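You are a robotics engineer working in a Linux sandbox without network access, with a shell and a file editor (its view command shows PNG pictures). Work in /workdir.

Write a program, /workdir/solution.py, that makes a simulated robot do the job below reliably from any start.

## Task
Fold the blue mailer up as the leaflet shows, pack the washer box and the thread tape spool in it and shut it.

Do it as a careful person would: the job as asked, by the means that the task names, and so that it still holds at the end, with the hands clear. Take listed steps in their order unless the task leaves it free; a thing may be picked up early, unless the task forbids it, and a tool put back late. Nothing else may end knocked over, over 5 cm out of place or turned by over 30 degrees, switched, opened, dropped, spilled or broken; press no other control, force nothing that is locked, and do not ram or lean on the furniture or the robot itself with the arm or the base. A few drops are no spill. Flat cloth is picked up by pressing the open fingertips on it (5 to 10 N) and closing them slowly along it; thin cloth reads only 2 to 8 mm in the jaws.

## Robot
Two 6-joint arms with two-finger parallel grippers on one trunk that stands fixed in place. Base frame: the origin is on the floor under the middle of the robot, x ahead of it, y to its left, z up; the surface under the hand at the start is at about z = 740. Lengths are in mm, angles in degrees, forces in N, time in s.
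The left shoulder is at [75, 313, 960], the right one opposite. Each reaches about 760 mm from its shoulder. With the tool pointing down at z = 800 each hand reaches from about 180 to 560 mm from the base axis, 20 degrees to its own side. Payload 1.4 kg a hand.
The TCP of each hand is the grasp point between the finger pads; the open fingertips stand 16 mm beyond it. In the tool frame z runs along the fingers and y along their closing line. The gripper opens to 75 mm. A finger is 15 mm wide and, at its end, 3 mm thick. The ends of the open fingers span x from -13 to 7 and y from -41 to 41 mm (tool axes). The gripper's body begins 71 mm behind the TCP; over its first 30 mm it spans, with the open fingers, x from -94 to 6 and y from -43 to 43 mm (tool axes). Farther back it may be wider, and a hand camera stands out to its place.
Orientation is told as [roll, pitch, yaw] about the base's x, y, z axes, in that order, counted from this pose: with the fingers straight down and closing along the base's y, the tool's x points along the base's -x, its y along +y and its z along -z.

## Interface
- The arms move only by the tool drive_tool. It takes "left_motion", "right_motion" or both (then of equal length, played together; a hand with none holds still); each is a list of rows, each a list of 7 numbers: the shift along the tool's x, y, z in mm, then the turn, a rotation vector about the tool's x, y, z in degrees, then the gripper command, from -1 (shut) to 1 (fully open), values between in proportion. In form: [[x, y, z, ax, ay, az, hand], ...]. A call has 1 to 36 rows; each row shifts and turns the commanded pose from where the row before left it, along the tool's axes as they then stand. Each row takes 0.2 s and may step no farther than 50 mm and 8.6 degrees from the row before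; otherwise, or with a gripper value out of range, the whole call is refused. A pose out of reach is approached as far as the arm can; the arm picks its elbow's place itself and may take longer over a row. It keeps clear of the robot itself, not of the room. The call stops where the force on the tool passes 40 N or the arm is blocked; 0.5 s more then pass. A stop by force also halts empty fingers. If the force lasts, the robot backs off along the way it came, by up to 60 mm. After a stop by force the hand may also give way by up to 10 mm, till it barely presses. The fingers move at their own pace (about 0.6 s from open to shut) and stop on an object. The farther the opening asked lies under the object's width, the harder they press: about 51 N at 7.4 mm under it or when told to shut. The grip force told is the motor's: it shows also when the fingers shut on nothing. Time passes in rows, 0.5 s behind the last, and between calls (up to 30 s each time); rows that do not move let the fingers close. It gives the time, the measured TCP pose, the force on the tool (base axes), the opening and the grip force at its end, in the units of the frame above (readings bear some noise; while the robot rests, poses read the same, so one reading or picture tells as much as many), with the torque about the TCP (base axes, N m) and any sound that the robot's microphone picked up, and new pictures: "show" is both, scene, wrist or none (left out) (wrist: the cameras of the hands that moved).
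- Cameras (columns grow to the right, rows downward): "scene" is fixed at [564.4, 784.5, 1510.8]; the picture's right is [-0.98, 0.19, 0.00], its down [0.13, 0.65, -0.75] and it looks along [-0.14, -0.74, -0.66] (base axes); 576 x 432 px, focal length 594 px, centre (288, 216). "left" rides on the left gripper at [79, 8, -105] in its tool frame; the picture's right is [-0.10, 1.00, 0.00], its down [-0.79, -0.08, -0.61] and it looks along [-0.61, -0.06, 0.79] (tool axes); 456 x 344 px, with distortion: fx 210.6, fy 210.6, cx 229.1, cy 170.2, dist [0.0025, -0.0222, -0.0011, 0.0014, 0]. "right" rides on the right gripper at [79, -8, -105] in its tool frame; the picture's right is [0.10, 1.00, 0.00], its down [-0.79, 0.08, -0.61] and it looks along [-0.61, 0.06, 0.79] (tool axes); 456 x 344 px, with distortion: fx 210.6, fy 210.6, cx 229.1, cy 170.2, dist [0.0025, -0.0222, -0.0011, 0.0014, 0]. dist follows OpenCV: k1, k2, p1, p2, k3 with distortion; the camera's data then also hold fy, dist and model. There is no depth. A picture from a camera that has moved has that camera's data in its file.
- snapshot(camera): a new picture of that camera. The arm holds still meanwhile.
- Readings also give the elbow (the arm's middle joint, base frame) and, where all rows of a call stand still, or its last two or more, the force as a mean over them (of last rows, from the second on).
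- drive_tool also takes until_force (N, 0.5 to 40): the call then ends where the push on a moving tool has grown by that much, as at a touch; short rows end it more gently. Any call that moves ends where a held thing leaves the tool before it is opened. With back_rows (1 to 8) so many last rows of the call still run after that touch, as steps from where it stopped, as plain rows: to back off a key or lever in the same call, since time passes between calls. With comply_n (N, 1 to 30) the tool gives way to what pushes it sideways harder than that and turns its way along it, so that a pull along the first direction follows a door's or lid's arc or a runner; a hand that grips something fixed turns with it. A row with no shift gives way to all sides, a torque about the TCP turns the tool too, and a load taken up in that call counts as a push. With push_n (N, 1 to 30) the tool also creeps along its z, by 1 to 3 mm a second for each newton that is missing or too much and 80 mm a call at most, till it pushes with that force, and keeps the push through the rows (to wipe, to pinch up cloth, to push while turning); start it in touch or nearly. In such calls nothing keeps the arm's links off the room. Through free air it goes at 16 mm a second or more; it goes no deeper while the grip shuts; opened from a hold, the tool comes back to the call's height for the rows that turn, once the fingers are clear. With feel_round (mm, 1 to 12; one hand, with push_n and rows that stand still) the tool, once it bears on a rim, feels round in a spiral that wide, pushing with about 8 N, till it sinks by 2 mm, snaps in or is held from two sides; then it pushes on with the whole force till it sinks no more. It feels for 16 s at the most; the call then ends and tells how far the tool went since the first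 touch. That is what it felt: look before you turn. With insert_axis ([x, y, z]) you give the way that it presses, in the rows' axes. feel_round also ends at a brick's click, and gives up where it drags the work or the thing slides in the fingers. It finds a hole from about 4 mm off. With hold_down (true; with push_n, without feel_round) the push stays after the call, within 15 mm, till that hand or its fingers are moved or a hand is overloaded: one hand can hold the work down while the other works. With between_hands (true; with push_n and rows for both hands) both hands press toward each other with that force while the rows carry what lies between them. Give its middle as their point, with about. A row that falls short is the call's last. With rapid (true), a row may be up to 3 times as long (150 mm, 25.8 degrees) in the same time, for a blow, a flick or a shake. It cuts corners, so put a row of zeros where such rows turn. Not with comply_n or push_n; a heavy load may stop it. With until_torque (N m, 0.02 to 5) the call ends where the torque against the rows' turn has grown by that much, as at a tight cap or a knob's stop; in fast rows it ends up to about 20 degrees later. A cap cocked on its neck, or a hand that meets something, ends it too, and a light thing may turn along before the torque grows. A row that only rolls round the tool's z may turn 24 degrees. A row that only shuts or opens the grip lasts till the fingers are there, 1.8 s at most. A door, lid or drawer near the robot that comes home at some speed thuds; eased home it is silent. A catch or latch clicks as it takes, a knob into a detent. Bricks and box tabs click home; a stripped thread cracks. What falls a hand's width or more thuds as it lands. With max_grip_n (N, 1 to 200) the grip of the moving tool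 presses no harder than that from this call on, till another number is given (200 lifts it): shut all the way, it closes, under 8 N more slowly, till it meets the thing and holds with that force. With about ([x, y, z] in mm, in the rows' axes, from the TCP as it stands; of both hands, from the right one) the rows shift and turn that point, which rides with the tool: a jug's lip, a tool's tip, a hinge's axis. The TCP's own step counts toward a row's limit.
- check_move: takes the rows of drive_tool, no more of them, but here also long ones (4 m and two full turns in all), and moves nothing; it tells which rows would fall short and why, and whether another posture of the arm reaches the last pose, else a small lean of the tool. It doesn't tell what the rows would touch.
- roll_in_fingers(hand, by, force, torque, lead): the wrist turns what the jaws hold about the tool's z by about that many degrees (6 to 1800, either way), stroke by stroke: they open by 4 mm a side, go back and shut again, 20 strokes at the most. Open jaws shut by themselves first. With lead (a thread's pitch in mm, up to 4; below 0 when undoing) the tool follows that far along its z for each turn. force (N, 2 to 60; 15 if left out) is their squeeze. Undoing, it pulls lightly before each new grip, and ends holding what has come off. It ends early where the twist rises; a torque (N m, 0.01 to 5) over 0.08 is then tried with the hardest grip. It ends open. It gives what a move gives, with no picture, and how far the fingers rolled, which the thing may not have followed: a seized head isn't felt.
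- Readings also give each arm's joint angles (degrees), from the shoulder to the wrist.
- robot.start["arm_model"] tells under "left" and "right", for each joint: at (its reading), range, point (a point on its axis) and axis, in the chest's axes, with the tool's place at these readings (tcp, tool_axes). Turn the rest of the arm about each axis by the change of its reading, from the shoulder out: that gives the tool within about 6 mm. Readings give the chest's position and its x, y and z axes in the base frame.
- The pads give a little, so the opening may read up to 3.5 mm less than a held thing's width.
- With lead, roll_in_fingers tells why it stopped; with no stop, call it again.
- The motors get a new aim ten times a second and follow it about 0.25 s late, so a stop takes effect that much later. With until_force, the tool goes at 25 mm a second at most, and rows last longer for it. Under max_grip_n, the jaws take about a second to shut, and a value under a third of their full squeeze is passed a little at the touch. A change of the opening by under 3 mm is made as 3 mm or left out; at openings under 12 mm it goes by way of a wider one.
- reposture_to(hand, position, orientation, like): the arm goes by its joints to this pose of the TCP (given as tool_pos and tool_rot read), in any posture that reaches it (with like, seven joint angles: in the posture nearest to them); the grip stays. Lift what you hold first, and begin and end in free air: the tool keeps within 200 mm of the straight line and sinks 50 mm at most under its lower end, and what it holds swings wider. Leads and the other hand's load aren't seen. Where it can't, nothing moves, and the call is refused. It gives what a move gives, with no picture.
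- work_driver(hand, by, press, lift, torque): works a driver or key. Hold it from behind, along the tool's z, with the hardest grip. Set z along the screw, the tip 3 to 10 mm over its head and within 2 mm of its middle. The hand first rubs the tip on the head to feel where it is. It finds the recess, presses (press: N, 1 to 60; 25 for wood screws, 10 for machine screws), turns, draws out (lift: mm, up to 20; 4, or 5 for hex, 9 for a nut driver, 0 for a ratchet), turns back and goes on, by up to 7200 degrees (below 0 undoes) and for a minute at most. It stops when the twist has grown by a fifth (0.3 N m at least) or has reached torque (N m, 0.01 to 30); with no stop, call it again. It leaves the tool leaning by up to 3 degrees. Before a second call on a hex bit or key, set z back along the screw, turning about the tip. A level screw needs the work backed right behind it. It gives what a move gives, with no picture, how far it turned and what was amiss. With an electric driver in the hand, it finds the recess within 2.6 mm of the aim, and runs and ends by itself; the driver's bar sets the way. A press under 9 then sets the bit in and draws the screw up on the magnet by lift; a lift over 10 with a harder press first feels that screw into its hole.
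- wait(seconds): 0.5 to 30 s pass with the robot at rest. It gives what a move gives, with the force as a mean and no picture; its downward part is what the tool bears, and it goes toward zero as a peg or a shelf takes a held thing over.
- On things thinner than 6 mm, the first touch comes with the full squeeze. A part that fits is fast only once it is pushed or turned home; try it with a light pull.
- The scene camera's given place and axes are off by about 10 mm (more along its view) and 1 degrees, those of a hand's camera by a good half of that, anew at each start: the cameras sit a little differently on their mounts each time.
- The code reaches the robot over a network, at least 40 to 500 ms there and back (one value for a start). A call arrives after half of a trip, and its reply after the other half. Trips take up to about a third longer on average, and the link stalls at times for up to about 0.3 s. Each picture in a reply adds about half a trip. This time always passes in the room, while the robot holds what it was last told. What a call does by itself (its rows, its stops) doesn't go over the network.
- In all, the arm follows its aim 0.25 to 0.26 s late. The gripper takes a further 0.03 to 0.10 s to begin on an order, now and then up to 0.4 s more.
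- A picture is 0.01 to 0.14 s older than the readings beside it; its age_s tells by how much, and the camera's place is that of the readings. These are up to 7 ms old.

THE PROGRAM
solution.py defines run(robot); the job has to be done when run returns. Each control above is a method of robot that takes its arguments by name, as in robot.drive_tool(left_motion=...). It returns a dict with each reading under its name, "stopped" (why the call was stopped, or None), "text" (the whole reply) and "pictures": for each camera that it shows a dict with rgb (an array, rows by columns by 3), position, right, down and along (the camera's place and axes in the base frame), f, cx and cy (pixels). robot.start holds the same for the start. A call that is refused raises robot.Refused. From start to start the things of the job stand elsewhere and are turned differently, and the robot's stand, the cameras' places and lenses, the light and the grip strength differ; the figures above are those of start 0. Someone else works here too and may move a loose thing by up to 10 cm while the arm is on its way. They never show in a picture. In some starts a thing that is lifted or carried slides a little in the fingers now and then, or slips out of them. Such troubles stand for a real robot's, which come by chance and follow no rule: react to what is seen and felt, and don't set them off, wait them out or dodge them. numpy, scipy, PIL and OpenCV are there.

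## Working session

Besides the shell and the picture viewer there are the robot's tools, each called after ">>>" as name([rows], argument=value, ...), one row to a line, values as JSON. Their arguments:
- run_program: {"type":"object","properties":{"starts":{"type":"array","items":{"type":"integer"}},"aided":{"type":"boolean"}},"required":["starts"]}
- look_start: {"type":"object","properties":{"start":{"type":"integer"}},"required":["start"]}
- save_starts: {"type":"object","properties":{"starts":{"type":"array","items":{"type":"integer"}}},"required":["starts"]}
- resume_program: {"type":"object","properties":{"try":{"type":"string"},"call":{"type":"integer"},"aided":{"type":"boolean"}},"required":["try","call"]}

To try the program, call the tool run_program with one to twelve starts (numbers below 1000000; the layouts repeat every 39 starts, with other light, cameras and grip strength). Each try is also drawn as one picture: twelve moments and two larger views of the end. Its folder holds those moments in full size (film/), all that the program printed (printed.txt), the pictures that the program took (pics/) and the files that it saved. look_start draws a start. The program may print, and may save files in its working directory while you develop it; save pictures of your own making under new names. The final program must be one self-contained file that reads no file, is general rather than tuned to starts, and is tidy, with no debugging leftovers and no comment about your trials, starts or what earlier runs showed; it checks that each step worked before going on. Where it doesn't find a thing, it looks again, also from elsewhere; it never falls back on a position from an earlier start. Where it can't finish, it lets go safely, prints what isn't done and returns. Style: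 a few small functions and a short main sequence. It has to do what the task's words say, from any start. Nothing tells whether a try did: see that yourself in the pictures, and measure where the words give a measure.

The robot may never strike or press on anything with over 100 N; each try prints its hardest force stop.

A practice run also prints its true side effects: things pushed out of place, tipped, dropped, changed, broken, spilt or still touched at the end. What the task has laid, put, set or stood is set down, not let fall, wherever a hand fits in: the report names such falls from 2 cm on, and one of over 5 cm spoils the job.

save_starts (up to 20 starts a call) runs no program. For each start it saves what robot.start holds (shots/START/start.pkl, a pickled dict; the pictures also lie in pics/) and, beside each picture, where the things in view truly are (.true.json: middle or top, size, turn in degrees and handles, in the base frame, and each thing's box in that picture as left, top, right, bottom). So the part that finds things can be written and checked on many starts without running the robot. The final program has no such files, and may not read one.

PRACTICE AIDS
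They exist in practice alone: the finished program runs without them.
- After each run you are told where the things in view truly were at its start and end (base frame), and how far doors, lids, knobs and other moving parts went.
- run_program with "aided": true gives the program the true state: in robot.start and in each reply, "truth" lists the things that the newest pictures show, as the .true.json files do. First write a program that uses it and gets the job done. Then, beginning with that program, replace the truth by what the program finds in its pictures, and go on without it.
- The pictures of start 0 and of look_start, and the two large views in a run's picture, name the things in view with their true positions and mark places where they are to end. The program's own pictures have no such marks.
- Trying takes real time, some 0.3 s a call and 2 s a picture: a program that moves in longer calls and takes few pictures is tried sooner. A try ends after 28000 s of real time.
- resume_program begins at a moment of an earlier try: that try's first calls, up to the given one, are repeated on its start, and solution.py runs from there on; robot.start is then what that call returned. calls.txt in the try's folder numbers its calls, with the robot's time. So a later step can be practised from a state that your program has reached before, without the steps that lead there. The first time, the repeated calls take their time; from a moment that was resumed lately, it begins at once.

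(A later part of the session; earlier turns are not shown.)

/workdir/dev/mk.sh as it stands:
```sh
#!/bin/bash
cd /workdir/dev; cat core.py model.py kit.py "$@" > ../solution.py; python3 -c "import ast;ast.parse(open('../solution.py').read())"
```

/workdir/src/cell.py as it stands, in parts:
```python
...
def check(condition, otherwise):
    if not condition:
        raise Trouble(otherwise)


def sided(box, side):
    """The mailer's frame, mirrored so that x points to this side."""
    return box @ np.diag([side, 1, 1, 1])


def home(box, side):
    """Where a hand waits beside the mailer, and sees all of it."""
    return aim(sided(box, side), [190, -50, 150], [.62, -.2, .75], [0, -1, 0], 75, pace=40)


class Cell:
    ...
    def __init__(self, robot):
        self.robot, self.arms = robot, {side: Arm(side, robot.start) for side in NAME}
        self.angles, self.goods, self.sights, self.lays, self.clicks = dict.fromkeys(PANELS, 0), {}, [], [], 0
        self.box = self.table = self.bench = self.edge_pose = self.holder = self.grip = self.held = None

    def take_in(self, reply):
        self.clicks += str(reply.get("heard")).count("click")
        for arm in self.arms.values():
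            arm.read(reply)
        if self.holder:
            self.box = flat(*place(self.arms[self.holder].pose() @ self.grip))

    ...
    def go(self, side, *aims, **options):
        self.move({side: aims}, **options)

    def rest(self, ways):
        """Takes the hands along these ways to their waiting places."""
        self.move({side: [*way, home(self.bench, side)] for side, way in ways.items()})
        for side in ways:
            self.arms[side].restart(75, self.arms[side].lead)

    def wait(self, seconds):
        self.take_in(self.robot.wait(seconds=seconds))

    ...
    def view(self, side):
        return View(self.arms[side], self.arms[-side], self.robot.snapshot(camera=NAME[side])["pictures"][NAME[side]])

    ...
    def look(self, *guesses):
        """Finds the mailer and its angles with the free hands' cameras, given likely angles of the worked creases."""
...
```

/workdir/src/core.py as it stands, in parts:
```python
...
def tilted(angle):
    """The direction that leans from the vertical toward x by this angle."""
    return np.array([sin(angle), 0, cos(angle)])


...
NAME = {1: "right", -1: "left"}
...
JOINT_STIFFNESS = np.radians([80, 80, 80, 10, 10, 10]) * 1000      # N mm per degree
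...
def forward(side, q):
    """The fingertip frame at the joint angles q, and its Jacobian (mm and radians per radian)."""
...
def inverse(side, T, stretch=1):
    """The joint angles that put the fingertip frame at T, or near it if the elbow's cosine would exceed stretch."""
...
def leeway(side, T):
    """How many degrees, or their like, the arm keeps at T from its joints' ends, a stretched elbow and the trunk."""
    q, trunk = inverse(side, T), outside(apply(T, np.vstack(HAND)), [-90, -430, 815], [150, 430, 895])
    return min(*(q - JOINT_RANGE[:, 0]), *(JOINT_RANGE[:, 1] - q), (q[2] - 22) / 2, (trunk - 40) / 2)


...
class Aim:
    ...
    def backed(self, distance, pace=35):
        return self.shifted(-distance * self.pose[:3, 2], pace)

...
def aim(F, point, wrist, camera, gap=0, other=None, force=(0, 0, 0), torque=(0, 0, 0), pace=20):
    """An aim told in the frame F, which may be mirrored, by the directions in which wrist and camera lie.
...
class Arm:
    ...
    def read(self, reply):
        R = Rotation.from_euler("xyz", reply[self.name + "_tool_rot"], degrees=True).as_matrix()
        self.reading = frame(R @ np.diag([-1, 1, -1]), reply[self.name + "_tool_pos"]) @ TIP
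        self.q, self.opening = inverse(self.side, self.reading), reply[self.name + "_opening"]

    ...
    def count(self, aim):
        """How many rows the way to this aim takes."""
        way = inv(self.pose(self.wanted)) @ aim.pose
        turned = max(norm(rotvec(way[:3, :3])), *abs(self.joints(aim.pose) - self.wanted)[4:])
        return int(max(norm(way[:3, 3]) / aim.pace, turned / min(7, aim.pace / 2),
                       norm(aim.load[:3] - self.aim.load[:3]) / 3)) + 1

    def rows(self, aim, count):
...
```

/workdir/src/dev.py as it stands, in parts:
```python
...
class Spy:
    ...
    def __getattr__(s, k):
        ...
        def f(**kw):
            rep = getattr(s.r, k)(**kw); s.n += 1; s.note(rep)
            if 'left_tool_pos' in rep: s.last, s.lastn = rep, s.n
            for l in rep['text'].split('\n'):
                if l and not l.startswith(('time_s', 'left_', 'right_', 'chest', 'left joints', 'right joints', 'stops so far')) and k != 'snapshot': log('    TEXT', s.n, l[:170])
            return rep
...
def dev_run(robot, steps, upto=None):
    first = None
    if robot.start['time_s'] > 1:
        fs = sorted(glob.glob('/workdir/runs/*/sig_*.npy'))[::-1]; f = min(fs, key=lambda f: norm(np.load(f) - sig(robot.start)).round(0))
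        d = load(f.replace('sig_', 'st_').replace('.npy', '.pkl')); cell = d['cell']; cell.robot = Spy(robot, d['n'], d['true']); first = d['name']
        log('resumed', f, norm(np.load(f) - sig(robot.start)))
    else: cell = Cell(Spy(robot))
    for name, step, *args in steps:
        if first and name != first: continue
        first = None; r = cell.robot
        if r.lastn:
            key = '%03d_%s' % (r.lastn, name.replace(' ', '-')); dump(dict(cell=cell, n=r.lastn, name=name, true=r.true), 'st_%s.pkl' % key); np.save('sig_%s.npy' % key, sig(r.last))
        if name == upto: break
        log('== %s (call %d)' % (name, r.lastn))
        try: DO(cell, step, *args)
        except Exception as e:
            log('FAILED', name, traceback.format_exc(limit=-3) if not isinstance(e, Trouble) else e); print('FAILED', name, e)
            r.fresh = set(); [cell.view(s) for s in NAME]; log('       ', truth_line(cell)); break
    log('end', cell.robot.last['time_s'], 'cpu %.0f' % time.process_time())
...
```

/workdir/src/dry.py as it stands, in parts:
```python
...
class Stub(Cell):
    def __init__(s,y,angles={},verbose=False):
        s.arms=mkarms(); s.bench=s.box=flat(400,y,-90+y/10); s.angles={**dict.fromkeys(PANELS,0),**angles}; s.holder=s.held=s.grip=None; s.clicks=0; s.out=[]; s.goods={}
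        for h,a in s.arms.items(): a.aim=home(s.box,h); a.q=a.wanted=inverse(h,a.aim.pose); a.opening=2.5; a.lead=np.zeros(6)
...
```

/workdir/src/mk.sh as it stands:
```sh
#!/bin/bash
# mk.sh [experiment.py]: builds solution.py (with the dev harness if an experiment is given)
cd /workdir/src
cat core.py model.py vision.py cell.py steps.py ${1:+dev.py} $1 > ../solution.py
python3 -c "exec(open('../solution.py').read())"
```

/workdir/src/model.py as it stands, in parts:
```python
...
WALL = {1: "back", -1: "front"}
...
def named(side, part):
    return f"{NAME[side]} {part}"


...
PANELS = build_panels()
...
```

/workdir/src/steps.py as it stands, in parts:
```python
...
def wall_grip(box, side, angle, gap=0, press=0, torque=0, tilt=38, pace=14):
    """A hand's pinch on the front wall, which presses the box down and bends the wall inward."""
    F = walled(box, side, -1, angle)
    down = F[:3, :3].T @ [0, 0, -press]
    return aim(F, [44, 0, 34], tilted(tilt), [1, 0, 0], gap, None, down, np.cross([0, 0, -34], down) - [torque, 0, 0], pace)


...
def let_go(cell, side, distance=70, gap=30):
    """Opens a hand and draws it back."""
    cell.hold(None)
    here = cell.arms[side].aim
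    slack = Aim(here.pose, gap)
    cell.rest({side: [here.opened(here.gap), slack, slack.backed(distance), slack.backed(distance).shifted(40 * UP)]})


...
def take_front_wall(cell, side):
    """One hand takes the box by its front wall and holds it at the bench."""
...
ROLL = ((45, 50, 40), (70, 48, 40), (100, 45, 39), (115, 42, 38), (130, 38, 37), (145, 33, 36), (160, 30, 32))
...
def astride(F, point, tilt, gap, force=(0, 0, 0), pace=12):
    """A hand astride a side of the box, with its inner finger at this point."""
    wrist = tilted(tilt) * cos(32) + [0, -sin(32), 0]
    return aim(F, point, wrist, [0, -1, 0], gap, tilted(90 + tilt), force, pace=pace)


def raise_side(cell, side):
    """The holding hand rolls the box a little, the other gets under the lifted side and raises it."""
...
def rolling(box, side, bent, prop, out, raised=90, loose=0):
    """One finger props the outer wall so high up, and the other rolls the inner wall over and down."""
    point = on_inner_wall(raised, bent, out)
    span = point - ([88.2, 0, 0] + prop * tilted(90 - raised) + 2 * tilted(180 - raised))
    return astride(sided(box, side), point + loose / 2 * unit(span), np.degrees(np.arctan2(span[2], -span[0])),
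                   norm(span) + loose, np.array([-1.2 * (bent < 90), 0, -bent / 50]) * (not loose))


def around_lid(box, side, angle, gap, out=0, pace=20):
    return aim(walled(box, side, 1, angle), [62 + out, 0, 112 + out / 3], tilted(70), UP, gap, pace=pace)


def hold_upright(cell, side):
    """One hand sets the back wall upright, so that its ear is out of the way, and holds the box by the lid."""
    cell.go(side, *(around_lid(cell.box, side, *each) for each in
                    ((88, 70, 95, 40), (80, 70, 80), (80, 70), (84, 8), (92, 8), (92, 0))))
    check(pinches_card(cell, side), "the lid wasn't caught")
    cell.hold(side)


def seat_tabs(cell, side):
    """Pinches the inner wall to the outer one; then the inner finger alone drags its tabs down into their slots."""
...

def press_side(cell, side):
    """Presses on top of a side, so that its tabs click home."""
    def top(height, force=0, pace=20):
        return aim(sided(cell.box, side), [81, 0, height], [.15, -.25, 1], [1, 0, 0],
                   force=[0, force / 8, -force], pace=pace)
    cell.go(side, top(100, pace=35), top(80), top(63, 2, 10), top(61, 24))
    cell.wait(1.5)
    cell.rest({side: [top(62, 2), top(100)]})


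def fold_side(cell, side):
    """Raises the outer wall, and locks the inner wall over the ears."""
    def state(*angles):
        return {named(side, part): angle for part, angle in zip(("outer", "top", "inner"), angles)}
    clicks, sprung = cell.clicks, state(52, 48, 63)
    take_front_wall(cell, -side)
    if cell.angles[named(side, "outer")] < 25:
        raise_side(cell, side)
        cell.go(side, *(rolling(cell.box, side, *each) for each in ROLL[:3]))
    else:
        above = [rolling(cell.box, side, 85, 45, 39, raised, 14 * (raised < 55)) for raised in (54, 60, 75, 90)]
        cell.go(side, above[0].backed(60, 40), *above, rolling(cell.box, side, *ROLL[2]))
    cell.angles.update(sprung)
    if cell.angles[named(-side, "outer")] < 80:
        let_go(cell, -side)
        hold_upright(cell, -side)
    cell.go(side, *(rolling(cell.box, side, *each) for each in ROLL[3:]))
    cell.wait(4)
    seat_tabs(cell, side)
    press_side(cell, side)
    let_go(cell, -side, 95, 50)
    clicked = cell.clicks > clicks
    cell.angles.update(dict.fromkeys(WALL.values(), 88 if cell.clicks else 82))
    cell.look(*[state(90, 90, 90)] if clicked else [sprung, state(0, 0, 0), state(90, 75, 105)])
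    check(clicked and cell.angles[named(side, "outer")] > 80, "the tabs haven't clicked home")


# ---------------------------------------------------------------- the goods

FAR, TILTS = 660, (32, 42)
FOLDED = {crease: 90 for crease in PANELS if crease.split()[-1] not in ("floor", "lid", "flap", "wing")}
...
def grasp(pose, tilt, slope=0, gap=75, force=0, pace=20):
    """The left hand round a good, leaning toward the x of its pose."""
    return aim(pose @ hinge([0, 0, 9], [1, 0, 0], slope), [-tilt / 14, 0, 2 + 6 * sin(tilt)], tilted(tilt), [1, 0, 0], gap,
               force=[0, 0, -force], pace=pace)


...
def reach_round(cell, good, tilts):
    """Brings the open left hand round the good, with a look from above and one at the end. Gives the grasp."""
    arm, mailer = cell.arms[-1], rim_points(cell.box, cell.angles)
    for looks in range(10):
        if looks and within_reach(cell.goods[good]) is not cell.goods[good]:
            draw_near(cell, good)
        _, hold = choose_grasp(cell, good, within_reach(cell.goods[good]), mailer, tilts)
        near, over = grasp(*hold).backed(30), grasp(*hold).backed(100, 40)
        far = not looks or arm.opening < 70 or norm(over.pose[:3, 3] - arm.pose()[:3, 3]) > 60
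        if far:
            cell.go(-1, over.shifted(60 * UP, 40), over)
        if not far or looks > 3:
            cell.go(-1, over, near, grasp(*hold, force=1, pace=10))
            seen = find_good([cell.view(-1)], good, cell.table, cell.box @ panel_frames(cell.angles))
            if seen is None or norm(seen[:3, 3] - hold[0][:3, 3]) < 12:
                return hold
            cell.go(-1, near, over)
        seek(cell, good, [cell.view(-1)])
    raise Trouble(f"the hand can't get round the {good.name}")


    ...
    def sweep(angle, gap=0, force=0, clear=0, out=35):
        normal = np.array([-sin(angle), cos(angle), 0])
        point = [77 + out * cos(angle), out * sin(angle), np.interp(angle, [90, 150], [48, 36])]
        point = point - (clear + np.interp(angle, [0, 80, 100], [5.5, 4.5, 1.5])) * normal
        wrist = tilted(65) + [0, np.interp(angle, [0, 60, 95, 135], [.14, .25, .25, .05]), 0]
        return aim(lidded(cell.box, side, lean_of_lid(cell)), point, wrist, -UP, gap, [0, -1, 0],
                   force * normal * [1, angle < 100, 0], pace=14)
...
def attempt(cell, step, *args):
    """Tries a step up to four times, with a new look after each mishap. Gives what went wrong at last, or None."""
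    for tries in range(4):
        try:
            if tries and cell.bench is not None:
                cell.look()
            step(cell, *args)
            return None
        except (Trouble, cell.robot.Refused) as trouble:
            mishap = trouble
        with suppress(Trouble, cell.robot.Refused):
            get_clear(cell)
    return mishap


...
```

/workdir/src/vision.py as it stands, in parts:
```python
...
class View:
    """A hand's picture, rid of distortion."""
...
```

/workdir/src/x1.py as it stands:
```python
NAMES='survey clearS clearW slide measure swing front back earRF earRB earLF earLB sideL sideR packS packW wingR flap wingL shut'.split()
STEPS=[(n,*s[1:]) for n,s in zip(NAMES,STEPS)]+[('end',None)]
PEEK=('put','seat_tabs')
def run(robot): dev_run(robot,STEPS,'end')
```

View /workdir/tmp/a.png

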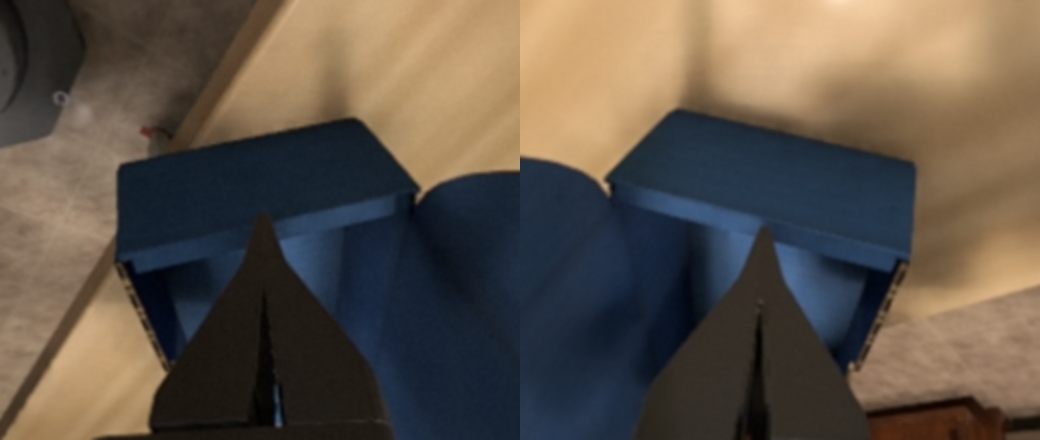

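```bash
cd /workdir/src; python3 - <<'EOF'
s=open('steps.py').read()
a=s.index('def press_side'); b=s.index('# ---------------------------------------------------------------- the goods')
s=s[:a]+'''def press_side(cell, side):
    """Presses on top of a side with the fingers' slanting edge, so that its tabs click home."""
    def top(height, force=0, pace=20):
        return aim(sided(cell.box, side), [62, -4, height], tilted(37) + [0, -.12, 0], [-1, 0, 0],
                   force=[0, 0, -force], pace=pace)
    cell.go(side, top(100, pace=35), top(80), top(62, 2, 10), top(61, 24))
    cell.wait(1.5)
    cell.rest({side: [top(61, 2), top(100)]})


def fold_side(cell, side):
    """Raises the outer wall, and locks the inner wall over the ears."""
    def state(*angles):
        return {named(side, part): angle for part, angle in zip(("outer", "top", "inner"), angles)}
    sprung = state(52, 48, 63)
    take_front_wall(cell, -side)
    if cell.angles[named(side, "outer")] < 25:
        cell.clicked = False
        raise_side(cell, side)
        cell.go(side, *(rolling(cell.box, side, *each) for each in ROLL[:3]))
    else:
        above = [rolling(cell.box, side, 85, 45, 39, raised, 14 * (raised < 55)) for raised in (54, 60, 75, 90)]
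        cell.go(side, above[0].backed(60, 40), *above, rolling(cell.box, side, *ROLL[2]))
    cell.angles.update(sprung)
    if cell.angles[named(-side, "outer")] < 80:
        let_go(cell, -side)
        hold_upright(cell, -side)
    cell.go(side, *(rolling(cell.box, side, *each) for each in ROLL[3:]))
    cell.wait(4)
    seat_tabs(cell, side)
    press_side(cell, side)
    let_go(cell, -side, 95, 50)
    cell.angles.update(dict.fromkeys(WALL.values(), 88 if cell.clicked or cell.angles[named(-side, "outer")] > 80 else 82))
    cell.look(*[state(90, 90, 90)] if cell.clicked else [sprung, state(0, 0, 0), state(90, 80, 100)])
    check(cell.angles[named(side, "outer")] > 80, "the side has sprung open")
    check(cell.clicked or cell.tries > 1, "the tabs haven't clicked home")


'''+s[b:]
s=s.replace("""            cell.go(-1, over, near, grasp(*hold, force=1, pace=10))""","""            cell.go(-1, over, near, grasp(*hold).backed(14, 10), grasp(*hold, force=1, pace=5))""")
s=s.replace("""    for tries in range(4):
        try:
            if tries and cell.bench""","""    for cell.tries in range(4):
        try:
            if cell.tries and cell.bench""")
open('steps.py','w').write(s)
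s=open('cell.py').read()
s=s.replace("""        self.angles, self.goods, self.sights, self.lays, self.clicks = dict.fromkeys(PANELS, 0), {}, [], [], 0
""","""        self.angles, self.goods, self.sights, self.lays = dict.fromkeys(PANELS, 0), {}, [], []
        self.clicked, self.tries = False, 0
""")
s=s.replace("""    def take_in(self, reply):
        self.clicks += str(reply.get("heard")).count("click")
""","""    def listen(self, reply):
        self.clicked |= "click" in str(reply.get("heard"))
        return reply

    def take_in(self, reply):
        self.listen(reply)
""")
s=s.replace("""        return View(self.arms[side], self.arms[-side], self.robot.snapshot(camera=NAME[side])["pictures"][NAME[side]])""","""        reply = self.listen(self.robot.snapshot(camera=NAME[side]))
        return View(self.arms[side], self.arms[-side], reply["pictures"][NAME[side]])""")
open('cell.py','w').write(s)
s=open('dev.py').read()
s=s.replace("""and k != 'snapshot': log""","""and (k != 'snapshot' or 'heard' in l): log""")
s=s.replace("cell.robot = Spy(robot, d['n'], d['true']);","cell.robot = Spy(robot, d['n'], d['true']); cell.__dict__.setdefault('clicked', False);")
open('dev.py','w').write(s)
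s=open('dry.py').read()
s=s.replace("s.clicks=0;","s.clicked=True; s.tries=0;")
open('dry.py','w').write(s)
EOF
cat > t16.py <<'EOF'
exec(open('dry.py').read())
for y in (0,-84):
  for side in (-1,1):
    A=dict(FOLDED); c=Stub(y,A)
    if side<0: c.arms[1].aim=around_lid(c.box,1,92,0)
    else: c.arms[-1].aim=wall_grip(c.box,-1,88)
    c.from_={-side:c.arms[-side].aim,side:astride(sided(c.box,side),[55,0,90],0,60)}
    press_side(c,side)
    for w,h,a in c.out:
        q=inverse(h,a.pose); print(q.round(),(forward(h,q)[1].T@a.load/JOINT_STIFFNESS).round(),leeway(h,a.pose).round())
    sweep(c,A,near=12,tip=4,lee=7)
EOF
python3 t16.py
```

```text
[ 16.  23. 124.  13.  57. 109.] [0. 0. 0. 0. 0. 0.] 9.0
[ 16.  27. 125.   8.  57. 109.] [0. 0. 0. 0. 0. 0.] 9.0
[ 16.  30. 126.   5.  57. 109.] [ 0.  1.  0.  1.  1. -0.] 9.0
[ 16.  30. 126.   4.  57. 109.] [ 0.  6.  4. 11. 17. -1.] 9.0
[ 16.  30. 126.   4.  57. 109.] [ 0.  1.  0.  1.  1. -0.] 9.0
[ 16.  23. 124.  13.  57. 109.] [0. 0. 0. 0. 0. 0.] 9.0
[ -2.   8. 123.  36.  51.   7.] [0. 0. 0. 0. 0. 0.] 27.0
   press_side:353 l [-62.  -4.  62.]  tip:Lo=3 tip:Lt=0 tip:Li=2
   press_side:353 l [-62.  -4.  61.]  tip:Lo=2 tip:Lt=0 tip:Li=1
   press_side:355 l [-62.  -4.  61.]  tip:Lo=2 tip:Lt=0 tip:Li=1
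[ 16.  23. 124.  13.  57. 109.] [0. 0. 0. 0. 0. 0.] 9.0
[ 16.  27. 125.   8.  57. 109.] [0. 0. 0. 0. 0. 0.] 9.0
[ 16.  30. 126.   5.  57. 109.] [ 0.  1.  0.  1.  1. -0.] 9.0
[ 16.  30. 126.   4.  57. 109.] [ 0.  6.  4. 11. 17. -1.] 9.0
[ 16.  30. 126.   4.  57. 109.] [ 0.  1.  0.  1.  1. -0.] 9.0
[ 16.  23. 124.  13.  57. 109.] [0. 0. 0. 0. 0. 0.] 9.0
[ -2.   8. 123.  36.  51.   7.] [0. 0. 0. 0. 0. 0.] 27.0
   press_side:353 r [ 62.  -4. 100.]  OTHER=50
   press_side:353 r [62. -4. 62.]  tip:Ro=3 tip:Rt=0 tip:Ri=2
   press_side:353 r [62. -4. 61.]  tip:Ro=2 tip:Rt=0 tip:Ri=1
   press_side:355 r [62. -4. 61.]  tip:Ro=2 tip:Rt=0 tip:Ri=1
[ 27.  33. 108.  18.  58. 112.] [0. 0. 0. 0. 0. 0.] 6.0
[ 27.  36. 109.  14.  58. 112.] [0. 0. 0. 0. 0. 0.] 6.0
[ 27.  39. 110.  11.  58. 112.] [ 0.  1.  0.  1.  1. -0.] 6.0
[ 27.  39. 110.  11.  58. 112.] [ 0.  7.  5. 12. 17. -1.] 6.0
[ 27.  39. 110.  11.  58. 112.] [ 0.  1.  0.  1.  1. -0.] 6.0
[ 27.  33. 108.  18.  58. 112.] [0. 0. 0. 0. 0. 0.] 6.0
[ 12.  17. 111.  34.  52.  14.] [0. 0. 0. 0. 0. 0.] 45.0
   press_side:353 l [-62.  -4. 100.] [ 27.  33. 108.  18.  58. 112.] lee 6 
   press_side:353 l [-62.  -4.  80.] [ 27.  36. 109.  14.  58. 112.] lee 6 
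   press_side:353 l [-62.  -4.  62.] [ 27.  39. 110.  11.  58. 112.] lee 6 tip:Lo=3 tip:Lt=0 tip:Li=2
   press_side:353 l [-62.  -4.  61.] [ 27.  39. 110.  11.  58. 112.] lee 6 tip:Lo=2 tip:Lt=0 tip:Li=1
   press_side:355 l [-62.  -4.  61.] [ 27.  39. 110.  11.  58. 112.] lee 6 tip:Lo=2 tip:Lt=0 tip:Li=1
   press_side:355 l [-62.  -4. 100.] [ 27.  33. 108.  18.  58. 112.] lee 6 
[  3.  16. 134.  13.  56. 104.] [0. 0. 0. 0. 0. 0.] 14.0
[  3.  20. 135.   8.  56. 104.] [0. 0. 0. 0. 0. 0.] 14.0
[  3.  24. 136.   4.  56. 104.] [ 0.  0.  0.  1.  2. -0.] 14.0
[  3.  24. 136.   3.  56. 104.] [ 0.  5.  4.  9. 18. -1.] 14.0
[  3.  24. 136.   3.  56. 104.] [ 0.  0.  0.  1.  2. -0.] 14.0
[  3.  16. 134.  13.  56. 104.] [0. 0. 0. 0. 0. 0.] 14.0
[-18.   3. 128.  42.  49.  -3.] [0. 0. 0. 0. 0. 0.] 14.0
   press_side:353 r [ 62.  -4. 100.]  tip:Rt=4 OTHER=51
   press_side:353 r [62. -4. 62.]  tip:Ro=3 tip:Rt=0 tip:Ri=2
   press_side:353 r [62. -4. 61.]  tip:Ro=2 tip:Rt=0 tip:Ri=1
   press_side:355 r [62. -4. 61.]  tip:Ro=2 tip:Rt=0 tip:Ri=1
```

```bash
cd /workdir/src; sed -i 's/cell.go(side, top(100, pace=35), top(80), top(62, 2, 10), top(61, 24))/cell.go(side, top(85).backed(45), top(80), top(62, 2, 10), top(61, 24))/; s/cell.rest({side: \[top(61, 2), top(100)\]})/cell.rest({side: [top(61, 2), top(85), top(85).backed(45)]})/' steps.py; python3 t16.py | grep OTHER; ./mk.sh x1.py
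```

```text
(no output)
```

>>> run_program(starts=[1,2,3,5,6,7,9,10,11,12], aided=true)

```text
start 1: the program ran to its end; ended at 586 s after 231 calls; force stops 0; side effects: none; picture: runs/064_start1/film.png
truly, at the start (base frame, mm): blue mailer middle [354.0, -14.0, 741.0], turned -127.0 degrees; washer box middle [596.0, 192.0, 749.0], turned 37.0 degrees; blue mailer inside top [357.0, -17.0, 743.0], turned -127.0 degrees; thread tape spool middle [620.0, 75.0, 748.0], turned 23.0 degrees; blue mailer right outer wall middle [283.0, -108.0, 741.0], turned to -0.0 degrees (shut 90.0, open 0.0); blue mailer right back ear middle [354.0, -150.0, 741.0], turned to 0.0 degrees (shut 90.0, open 0.0); blue mailer right wall top middle [264.0, -134.0, 741.0], turned to 0.0 degrees (shut 90.0, open 0.0); blue mailer back wall middle [421.0, -64.0, 741.0], turned to -0.0 degrees (shut 90.0, open 0.0); blue mailer right front ear middle [224.0, -51.0, 741.0], turned to -0.0 degrees (shut 90.0, open 0.0); blue mailer right inner wall middle [245.0, -159.0, 741.0], turned to 0.0 degrees (shut 90.0, open 0.0); blue mailer front wall middle [288.0, 36.0, 741.0], turned to -0.0 degrees (shut 90.0, open 0.0); blue mailer right lid wing middle [427.0, -192.0, 741.0], turned to 0.0 degrees (shut 90.0, open 0.0); blue mailer lid middle [485.0, -113.0, 741.0], turned to -0.0 degrees (shut 90.0, open 0.0); blue mailer left outer wall middle [425.0, 80.0, 741.0], turned to -0.0 degrees (shut 90.0, open 0.0); blue mailer left back ear middle [485.0, 23.0, 741.0], turned to 0.0 degrees (shut 90.0, open 0.0); blue mailer left front ear middle [355.0, 122.0, 741.0], turned to -0.0 degrees (shut 90.0, open 0.0)
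truly, at the end (base frame, mm): blue mailer right wall top middle [383.0, -93.0, 799.0], turned to 92.9 degrees (shut 90.0, open 0.0); blue mailer right outer wall middle [383.0, -96.0, 771.0], turned to 89.5 degrees (shut 90.0, open 0.0); blue mailer left wall top middle [384.0, 78.0, 799.0], turned to 92.5 degrees (shut 90.0, open 0.0); blue mailer right lid wing middle [384.0, -84.0, 776.0], turned to 91.9 degrees (shut 90.0, open 0.0); blue mailer right inner wall middle [383.0, -89.0, 771.0], turned to 86.4 degrees (shut 90.0, open 0.0); blue mailer left outer wall middle [384.0, 81.0, 771.0], turned to 89.5 degrees (shut 90.0, open 0.0); blue mailer left inner wall middle [384.0, 74.0, 771.0], turned to 86.8 degrees (shut 90.0, open 0.0); blue mailer left lid wing middle [384.0, 68.0, 776.0], turned to 94.5 degrees (shut 90.0, open 0.0); blue mailer lid middle [384.0, -7.0, 797.0], turned to 91.5 degrees (shut 90.0, open 0.0); blue mailer front wall middle [329.0, -7.0, 770.0], turned to 89.4 degrees (shut 90.0, open 0.0); blue mailer back wall middle [437.0, -8.0, 771.0], turned to 91.1 degrees (shut 90.0, open 0.0); leaflet middle [726.0, -283.0, 873.0], turned -128.0 degrees
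truly, parts that move: blue mailer right outer wall turns from 90 (shut) to 0 (open) degrees: -0 at the start, -0 to 90.4 on the way, 89.5 at the end; blue mailer right back ear turns from 90 (shut) to 0 (open) degrees: 0 at the start, -4.6 to 153.6 on the way, 89.5 at the end; blue mailer right wall top turns from 90 (shut) to 0 (open) degrees: 0 at the start, -0.1 to 98.3 on the way, 92.9 at the end; blue mailer back wall turns from 90 (shut) to 0 (open) degrees: -0 at the start, -0 to 137.5 on the way, 91.1 at the end; blue mailer right front ear turns from 90 (shut) to 0 (open) degrees: -0 at the start, -5.1 to 162.6 on the way, 89.5 at the end; blue mailer right inner wall turns from 90 (shut) to 0 (open) degrees: 0 at the start, 0 to 101.6 on the way, 86.4 at the end; blue mailer front wall turns from 90 (shut) to 0 (open) degrees: -0 at the start, -0 to 138.4 on the way, 89.4 at the end; blue mailer right lid wing turns from 90 (shut) to 0 (open) degrees: 0 at the start, -1 to 160.8 on the way, 91.9 at the end
TROUBLE slide_to_edge stopped in row 4 (left hand): the arm was blocked (arm near the other arm); the commanded pose is now the measured one

start 2: the program ran to its end; ended at 571 s after 229 calls; force stops 0; side effects: none; picture: runs/064_start2/film.png
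truly, at the start (base frame, mm): blue mailer middle [339.0, -33.0, 741.0], turned -106.0 degrees; washer box middle [510.0, 216.0, 749.0], turned -42.0 degrees; blue mailer inside top [343.0, -34.0, 743.0], turned -106.0 degrees; thread tape spool middle [591.0, 116.0, 748.0], turned 61.0 degrees; blue mailer right outer wall middle [308.0, -146.0, 741.0], turned to -0.0 degrees (shut 90.0, open 0.0); blue mailer right wall top middle [299.0, -177.0, 741.0], turned to 0.0 degrees (shut 90.0, open 0.0); blue mailer right front ear middle [231.0, -115.0, 741.0], turned to -0.0 degrees (shut 90.0, open 0.0); blue mailer right back ear middle [389.0, -160.0, 741.0], turned to 0.0 degrees (shut 90.0, open 0.0); blue mailer right inner wall middle [290.0, -208.0, 741.0], turned to 0.0 degrees (shut 90.0, open 0.0); blue mailer front wall middle [260.0, -10.0, 741.0], turned to 0.0 degrees (shut 90.0, open 0.0); blue mailer back wall middle [420.0, -56.0, 741.0], turned to -0.0 degrees (shut 90.0, open 0.0); blue mailer right lid wing middle [472.0, -172.0, 741.0], turned to 0.0 degrees (shut 90.0, open 0.0); blue mailer lid middle [498.0, -78.0, 741.0], turned to -0.0 degrees (shut 90.0, open 0.0); blue mailer left outer wall middle [371.0, 80.0, 741.0], turned to -0.0 degrees (shut 90.0, open 0.0); blue mailer left front ear middle [290.0, 94.0, 741.0], turned to -0.0 degrees (shut 90.0, open 0.0); blue mailer left back ear middle [448.0, 49.0, 741.0], turned to 0.0 degrees (shut 90.0, open 0.0)
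truly, at the end (base frame, mm): blue mailer right wall top middle [384.0, -90.0, 799.0], turned to 92.8 degrees (shut 90.0, open 0.0); blue mailer left wall top middle [399.0, 80.0, 799.0], turned to 92.5 degrees (shut 90.0, open 0.0); blue mailer right outer wall middle [384.0, -93.0, 771.0], turned to 89.5 degrees (shut 90.0, open 0.0); blue mailer right inner wall middle [384.0, -86.0, 771.0], turned to 86.5 degrees (shut 90.0, open 0.0); blue mailer right lid wing middle [386.0, -80.0, 776.0], turned to 95.0 degrees (shut 90.0, open 0.0); blue mailer left outer wall middle [399.0, 83.0, 771.0], turned to 89.5 degrees (shut 90.0, open 0.0); blue mailer left inner wall middle [398.0, 76.0, 771.0], turned to 86.8 degrees (shut 90.0, open 0.0); blue mailer left lid wing middle [399.0, 70.0, 776.0], turned to 95.1 degrees (shut 90.0, open 0.0); blue mailer lid middle [392.0, -5.0, 797.0], turned to 91.4 degrees (shut 90.0, open 0.0); blue mailer front wall middle [337.0, 0.0, 770.0], turned to 89.3 degrees (shut 90.0, open 0.0); blue mailer back wall middle [445.0, -10.0, 771.0], turned to 91.1 degrees (shut 90.0, open 0.0); leaflet middle [678.0, -301.0, 873.0], turned -136.0 degrees
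truly, parts that move: blue mailer right outer wall turns from 90 (shut) to 0 (open) degrees: -0 at the start, -0 to 90.4 on the way, 89.5 at the end; blue mailer right wall top turns from 90 (shut) to 0 (open) degrees: 0 at the start, -0.2 to 99.1 on the way, 92.8 at the end; blue mailer right front ear turns from 90 (shut) to 0 (open) degrees: -0 at the start, -4.3 to 160 on the way, 89.5 at the end; blue mailer right back ear turns from 90 (shut) to 0 (open) degrees: 0 at the start, -3.5 to 153 on the way, 89.5 at the end; blue mailer right inner wall turns from 90 (shut) to 0 (open) degrees: 0 at the start, 0 to 108.2 on the way, 86.5 at the end; blue mailer front wall turns from 90 (shut) to 0 (open) degrees: 0 at the start, 0 to 137.9 on the way, 89.3 at the end; blue mailer back wall turns from 90 (shut) to 0 (open) degrees: -0 at the start, -0 to 137.3 on the way, 91.1 at the end; blue mailer right lid wing turns from 90 (shut) to 0 (open) degrees: 0 at the start, -1.2 to 161.4 on the way, 95 at the end
TROUBLE crease_back stopped in row 19 (right hand): the arm was blocked; the commanded pose is now the measured one

start 3: the program ran to its end; ended at 626 s after 243 calls; force stops 0; side effects: none; picture: runs/064_start3/film.png
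truly, at the start (base frame, mm): blue mailer middle [441.0, -101.0, 741.0], turned -108.0 degrees; washer box middle [575.0, 253.0, 749.0], turned -99.0 degrees; blue mailer inside top [445.0, -103.0, 743.0], turned -108.0 degrees; thread tape spool middle [660.0, 172.0, 748.0], turned 64.0 degrees; blue mailer front wall middle [362.0, -75.0, 741.0], turned to 0.0 degrees (shut 90.0, open 0.0); blue mailer right front ear middle [329.0, -178.0, 741.0], turned to -0.0 degrees (shut 90.0, open 0.0); blue mailer left front ear middle [398.0, 28.0, 741.0], turned to -0.0 degrees (shut 90.0, open 0.0); blue mailer right outer wall middle [404.0, -213.0, 741.0], turned to -0.0 degrees (shut 90.0, open 0.0); blue mailer right wall top middle [393.0, -243.0, 741.0], turned to 0.0 degrees (shut 90.0, open 0.0); blue mailer left outer wall middle [478.0, 10.0, 741.0], turned to -0.0 degrees (shut 90.0, open 0.0); blue mailer right inner wall middle [383.0, -274.0, 741.0], turned to 0.0 degrees (shut 90.0, open 0.0); blue mailer back wall middle [520.0, -128.0, 741.0], turned to -0.0 degrees (shut 90.0, open 0.0); blue mailer left wall top middle [488.0, 41.0, 741.0], turned to 0.0 degrees (shut 90.0, open 0.0); blue mailer right back ear middle [484.0, -230.0, 741.0], turned to 0.0 degrees (shut 90.0, open 0.0); blue mailer left inner wall middle [498.0, 71.0, 741.0], turned to 0.0 degrees (shut 90.0, open 0.0); blue mailer left back ear middle [553.0, -24.0, 741.0], turned to 0.0 degrees (shut 90.0, open 0.0)
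truly, at the end (base frame, mm): blue mailer right wall top middle [355.0, -93.0, 799.0], turned to 92.9 degrees (shut 90.0, open 0.0); blue mailer left wall top middle [375.0, 77.0, 799.0], turned to 91.8 degrees (shut 90.0, open 0.0); blue mailer right outer wall middle [355.0, -96.0, 771.0], turned to 89.5 degrees (shut 90.0, open 0.0); blue mailer right inner wall middle [356.0, -89.0, 771.0], turned to 86.4 degrees (shut 90.0, open 0.0); blue mailer right lid wing middle [357.0, -83.0, 776.0], turned to 95.1 degrees (shut 90.0, open 0.0); blue mailer left outer wall middle [375.0, 80.0, 771.0], turned to 89.5 degrees (shut 90.0, open 0.0); blue mailer left lid wing middle [375.0, 68.0, 776.0], turned to 90.6 degrees (shut 90.0, open 0.0); blue mailer left inner wall middle [374.0, 73.0, 771.0], turned to 87.5 degrees (shut 90.0, open 0.0); blue mailer lid middle [365.0, -8.0, 797.0], turned to 91.4 degrees (shut 90.0, open 0.0); blue mailer front wall middle [311.0, -2.0, 770.0], turned to 89.3 degrees (shut 90.0, open 0.0); blue mailer back wall middle [418.0, -14.0, 771.0], turned to 91.2 degrees (shut 90.0, open 0.0); leaflet middle [763.0, -300.0, 873.0], turned -134.0 degrees
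truly, parts that move: blue mailer front wall turns from 90 (shut) to 0 (open) degrees: 0 at the start, 0 to 137.7 on the way, 89.3 at the end; blue mailer right front ear turns from 90 (shut) to 0 (open) degrees: -0 at the start, -4 to 161.6 on the way, 89.5 at the end; blue mailer left front ear turns from 90 (shut) to 0 (open) degrees: -0 at the start, -4 to 150 on the way, 89.5 at the end; blue mailer right outer wall turns from 90 (shut) to 0 (open) degrees: -0 at the start, -0 to 90.5 on the way, 89.5 at the end; blue mailer right wall top turns from 90 (shut) to 0 (open) degrees: 0 at the start, -0.2 to 99 on the way, 92.9 at the end; blue mailer left outer wall turns from 90 (shut) to 0 (open) degrees: -0 at the start, -0 to 90.5 on the way, 89.5 at the end; blue mailer right inner wall turns from 90 (shut) to 0 (open) degrees: 0 at the start, 0 to 101.3 on the way, 86.4 at the end; blue mailer back wall turns from 90 (shut) to 0 (open) degrees: -0 at the start, -0 to 137.3 on the way, 91.2 at the end
TROUBLE clear_way the thread tape spool wasn't caught

start 5: the program ran to its end; ended at 588 s after 237 calls; force stops 0; side effects: none; picture: runs/064_start5/film.png
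truly, at the start (base frame, mm): blue mailer middle [301.0, -83.0, 741.0], turned -118.0 degrees; washer box middle [473.0, 161.0, 749.0], turned -131.0 degrees; blue mailer inside top [305.0, -85.0, 743.0], turned -118.0 degrees; thread tape spool middle [521.0, 74.0, 748.0], turned 30.0 degrees; blue mailer right back ear middle [324.0, -217.0, 741.0], turned to 0.0 degrees (shut 90.0, open 0.0); blue mailer back wall middle [375.0, -121.0, 741.0], turned to -0.0 degrees (shut 90.0, open 0.0); blue mailer right lid wing middle [403.0, -246.0, 741.0], turned to 0.0 degrees (shut 90.0, open 0.0); blue mailer right outer wall middle [247.0, -187.0, 741.0], turned to -0.0 degrees (shut 90.0, open 0.0); blue mailer lid middle [447.0, -159.0, 741.0], turned to -0.0 degrees (shut 90.0, open 0.0); blue mailer right wall top middle [232.0, -216.0, 741.0], turned to 0.0 degrees (shut 90.0, open 0.0); blue mailer right inner wall middle [218.0, -244.0, 741.0], turned to 0.0 degrees (shut 90.0, open 0.0); blue mailer tuck flap middle [516.0, -195.0, 741.0], turned to -0.0 degrees (shut 90.0, open 0.0); blue mailer right front ear middle [179.0, -141.0, 741.0], turned to -0.0 degrees (shut 90.0, open 0.0); blue mailer left back ear middle [424.0, -24.0, 741.0], turned to 0.0 degrees (shut 90.0, open 0.0); blue mailer left lid wing middle [493.0, -72.0, 741.0], turned to 0.0 degrees (shut 90.0, open 0.0); blue mailer front wall middle [228.0, -44.0, 741.0], turned to 0.0 degrees (shut 90.0, open 0.0)
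truly, at the end (base frame, mm): blue mailer right wall top middle [360.0, -98.0, 799.0], turned to 92.7 degrees (shut 90.0, open 0.0); blue mailer left wall top middle [378.0, 71.0, 799.0], turned to 92.4 degrees (shut 90.0, open 0.0); blue mailer right outer wall middle [360.0, -101.0, 771.0], turned to 89.5 degrees (shut 90.0, open 0.0); blue mailer right inner wall middle [361.0, -94.0, 771.0], turned to 86.6 degrees (shut 90.0, open 0.0); blue mailer right lid wing middle [362.0, -88.0, 776.0], turned to 94.9 degrees (shut 90.0, open 0.0); blue mailer left outer wall middle [378.0, 75.0, 771.0], turned to 89.5 degrees (shut 90.0, open 0.0); blue mailer left inner wall middle [377.0, 68.0, 771.0], turned to 86.9 degrees (shut 90.0, open 0.0); blue mailer left lid wing middle [377.0, 61.0, 776.0], turned to 94.7 degrees (shut 90.0, open 0.0); blue mailer lid middle [369.0, -13.0, 797.0], turned to 91.4 degrees (shut 90.0, open 0.0); blue mailer front wall middle [315.0, -8.0, 770.0], turned to 89.3 degrees (shut 90.0, open 0.0); blue mailer back wall middle [422.0, -19.0, 771.0], turned to 91.1 degrees (shut 90.0, open 0.0); leaflet middle [561.0, -407.0, 873.0], turned -138.0 degrees; yellow dish towel middle [727.0, -8.0, 769.0], its own corners [[770.0, -126.0, 746.0], [733.0, -24.0, 741.0], [706.0, 81.0, 741.0], [792.0, 14.0, 741.0]], 16% lying open
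truly, parts that move: blue mailer right back ear turns from 90 (shut) to 0 (open) degrees: 0 at the start, -4.6 to 150.9 on the way, 89.5 at the end; blue mailer back wall turns from 90 (shut) to 0 (open) degrees: -0 at the start, -0 to 137.5 on the way, 91.1 at the end; blue mailer right lid wing turns from 90 (shut) to 0 (open) degrees: 0 at the start, -1.1 to 161.5 on the way, 94.9 at the end; blue mailer right outer wall turns from 90 (shut) to 0 (open) degrees: -0 at the start, -0 to 90.4 on the way, 89.5 at the end; blue mailer lid turns from 90 (shut) to 0 (open) degrees: -0 at the start, -2.2 to 91.4 on the way, 91.4 at the end; blue mailer right wall top turns from 90 (shut) to 0 (open) degrees: 0 at the start, -0.1 to 98.1 on the way, 92.7 at the end; blue mailer right inner wall turns from 90 (shut) to 0 (open) degrees: 0 at the start, 0 to 111.1 on the way, 86.6 at the end; blue mailer tuck flap turns from 90 (shut) to 0 (open) degrees: -0 at the start, -1.4 to 131.9 on the way, 88.1 at the end
TROUBLE crease_back stopped in row 20 (right hand): the arm was blocked; the commanded pose is now the measured one

start 6: the program ran to its end; ended at 780 s after 261 calls; force stops 0; side effects: dish towel was pushed out of place; picture: runs/064_start6/film.png
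truly, at the start (base frame, mm): blue mailer middle [299.0, -219.0, 741.0], turned -46.0 degrees; washer box middle [492.0, 168.0, 749.0], turned 30.0 degrees; blue mailer inside top [302.0, -216.0, 743.0], turned -46.0 degrees; thread tape spool middle [506.0, 47.0, 748.0], turned 63.0 degrees; blue mailer back wall middle [359.0, -162.0, 741.0], turned to -0.0 degrees (shut 90.0, open 0.0); blue mailer right outer wall middle [380.0, -304.0, 741.0], turned to -0.0 degrees (shut 90.0, open 0.0); blue mailer front wall middle [239.0, -277.0, 741.0], turned to 0.0 degrees (shut 90.0, open 0.0); blue mailer right back ear middle [433.0, -241.0, 741.0], turned to 0.0 degrees (shut 90.0, open 0.0); blue mailer right wall top middle [403.0, -327.0, 741.0], turned to 0.0 degrees (shut 90.0, open 0.0); blue mailer right front ear middle [315.0, -354.0, 741.0], turned to -0.0 degrees (shut 90.0, open 0.0); blue mailer left outer wall middle [217.0, -135.0, 741.0], turned to -0.0 degrees (shut 90.0, open 0.0); blue mailer left back ear middle [282.0, -84.0, 741.0], turned to 0.0 degrees (shut 90.0, open 0.0); blue mailer lid middle [417.0, -105.0, 741.0], turned to -0.0 degrees (shut 90.0, open 0.0); blue mailer right lid wing middle [486.0, -176.0, 741.0], turned to 0.0 degrees (shut 90.0, open 0.0); blue mailer right inner wall middle [425.0, -350.0, 741.0], turned to 0.0 degrees (shut 90.0, open 0.0); blue mailer left front ear middle [165.0, -198.0, 741.0], turned to -0.0 degrees (shut 90.0, open 0.0)
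truly, at the end (base frame, mm): blue mailer middle [350.0, -1.0, 741.0], turned -92.0 degrees; washer box middle [355.0, 33.0, 752.0], turned 0.0 degrees; blue mailer right wall top middle [346.0, -86.0, 799.0], turned to 92.6 degrees (shut 90.0, open 0.0); blue mailer left wall top middle [353.0, 85.0, 799.0], turned to 92.2 degrees (shut 90.0, open 0.0); blue mailer right outer wall middle [346.0, -89.0, 771.0], turned to 89.5 degrees (shut 90.0, open 0.0); blue mailer left lid wing middle [351.0, 75.0, 783.0], turned to 92.9 degrees (shut 90.0, open 0.0); blue mailer right lid wing middle [345.0, -75.0, 783.0], turned to 95.3 degrees (shut 90.0, open 0.0); blue mailer left outer wall middle [353.0, 88.0, 771.0], turned to 89.5 degrees (shut 90.0, open 0.0); blue mailer lid middle [350.0, -1.0, 804.0], turned to 83.4 degrees (shut 90.0, open 0.0); blue mailer tuck flap middle [299.0, 2.0, 784.0], turned to 95.5 degrees (shut 90.0, open 0.0); blue mailer front wall middle [296.0, 2.0, 770.0], turned to 89.2 degrees (shut 90.0, open 0.0); blue mailer back wall middle [403.0, -3.0, 771.0], turned to 91.3 degrees (shut 90.0, open 0.0); leaflet middle [621.0, -348.0, 873.0], turned -120.0 degrees; yellow dish towel middle [716.0, -70.0, 764.0], its own corners [[817.0, -133.0, 748.0], [724.0, -85.0, 741.0], [688.0, -23.0, 741.0], [778.0, 4.0, 744.0]], 18% lying open
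truly, parts that move: blue mailer back wall turns from 90 (shut) to 0 (open) degrees: -0 at the start, -0 to 137.5 on the way, 91.3 at the end; blue mailer right outer wall turns from 90 (shut) to 0 (open) degrees: -0 at the start, -0 to 90.4 on the way, 89.5 at the end; blue mailer front wall turns from 90 (shut) to 0 (open) degrees: 0 at the start, 0 to 137.8 on the way, 89.2 at the end; blue mailer right back ear turns from 90 (shut) to 0 (open) degrees: 0 at the start, -3.6 to 152.9 on the way, 89.5 at the end; blue mailer right wall top turns from 90 (shut) to 0 (open) degrees: 0 at the start, -0.1 to 99.2 on the way, 92.6 at the end; blue mailer right front ear turns from 90 (shut) to 0 (open) degrees: -0 at the start, -4.1 to 156.1 on the way, 89.5 at the end; blue mailer left outer wall turns from 90 (shut) to 0 (open) degrees: -0 at the start, -0 to 90.4 on the way, 89.5 at the end; blue mailer left back ear turns from 90 (shut) to 0 (open) degrees: 0 at the start, -1.2 to 150.2 on the way, 89.5 at the end
TROUBLE fold_side the side has sprung open

start 7: the program ran to its end; ended at 637 s after 226 calls; force stops 0; side effects: none; picture: runs/064_start7/film.png
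truly, at the start (base frame, mm): blue mailer middle [354.0, -116.0, 741.0], turned -115.0 degrees; washer box middle [561.0, 156.0, 749.0], turned 29.0 degrees; blue mailer inside top [357.0, -118.0, 743.0], turned -115.0 degrees; thread tape spool middle [671.0, 116.0, 748.0], turned 45.0 degrees; blue mailer right outer wall middle [304.0, -223.0, 741.0], turned to -0.0 degrees (shut 90.0, open 0.0); blue mailer right back ear middle [382.0, -249.0, 741.0], turned to 0.0 degrees (shut 90.0, open 0.0); blue mailer back wall middle [429.0, -151.0, 741.0], turned to -0.0 degrees (shut 90.0, open 0.0); blue mailer right wall top middle [290.0, -252.0, 741.0], turned to 0.0 degrees (shut 90.0, open 0.0); blue mailer right front ear middle [234.0, -180.0, 741.0], turned to -0.0 degrees (shut 90.0, open 0.0); blue mailer right inner wall middle [277.0, -281.0, 741.0], turned to 0.0 degrees (shut 90.0, open 0.0); blue mailer front wall middle [279.0, -81.0, 741.0], turned to 0.0 degrees (shut 90.0, open 0.0); blue mailer right lid wing middle [462.0, -275.0, 741.0], turned to 0.0 degrees (shut 90.0, open 0.0); blue mailer lid middle [503.0, -186.0, 741.0], turned to -0.0 degrees (shut 90.0, open 0.0); blue mailer left back ear middle [474.0, -52.0, 741.0], turned to 0.0 degrees (shut 90.0, open 0.0); blue mailer left outer wall middle [404.0, -10.0, 741.0], turned to -0.0 degrees (shut 90.0, open 0.0); blue mailer left front ear middle [326.0, 17.0, 741.0], turned to -0.0 degrees (shut 90.0, open 0.0)
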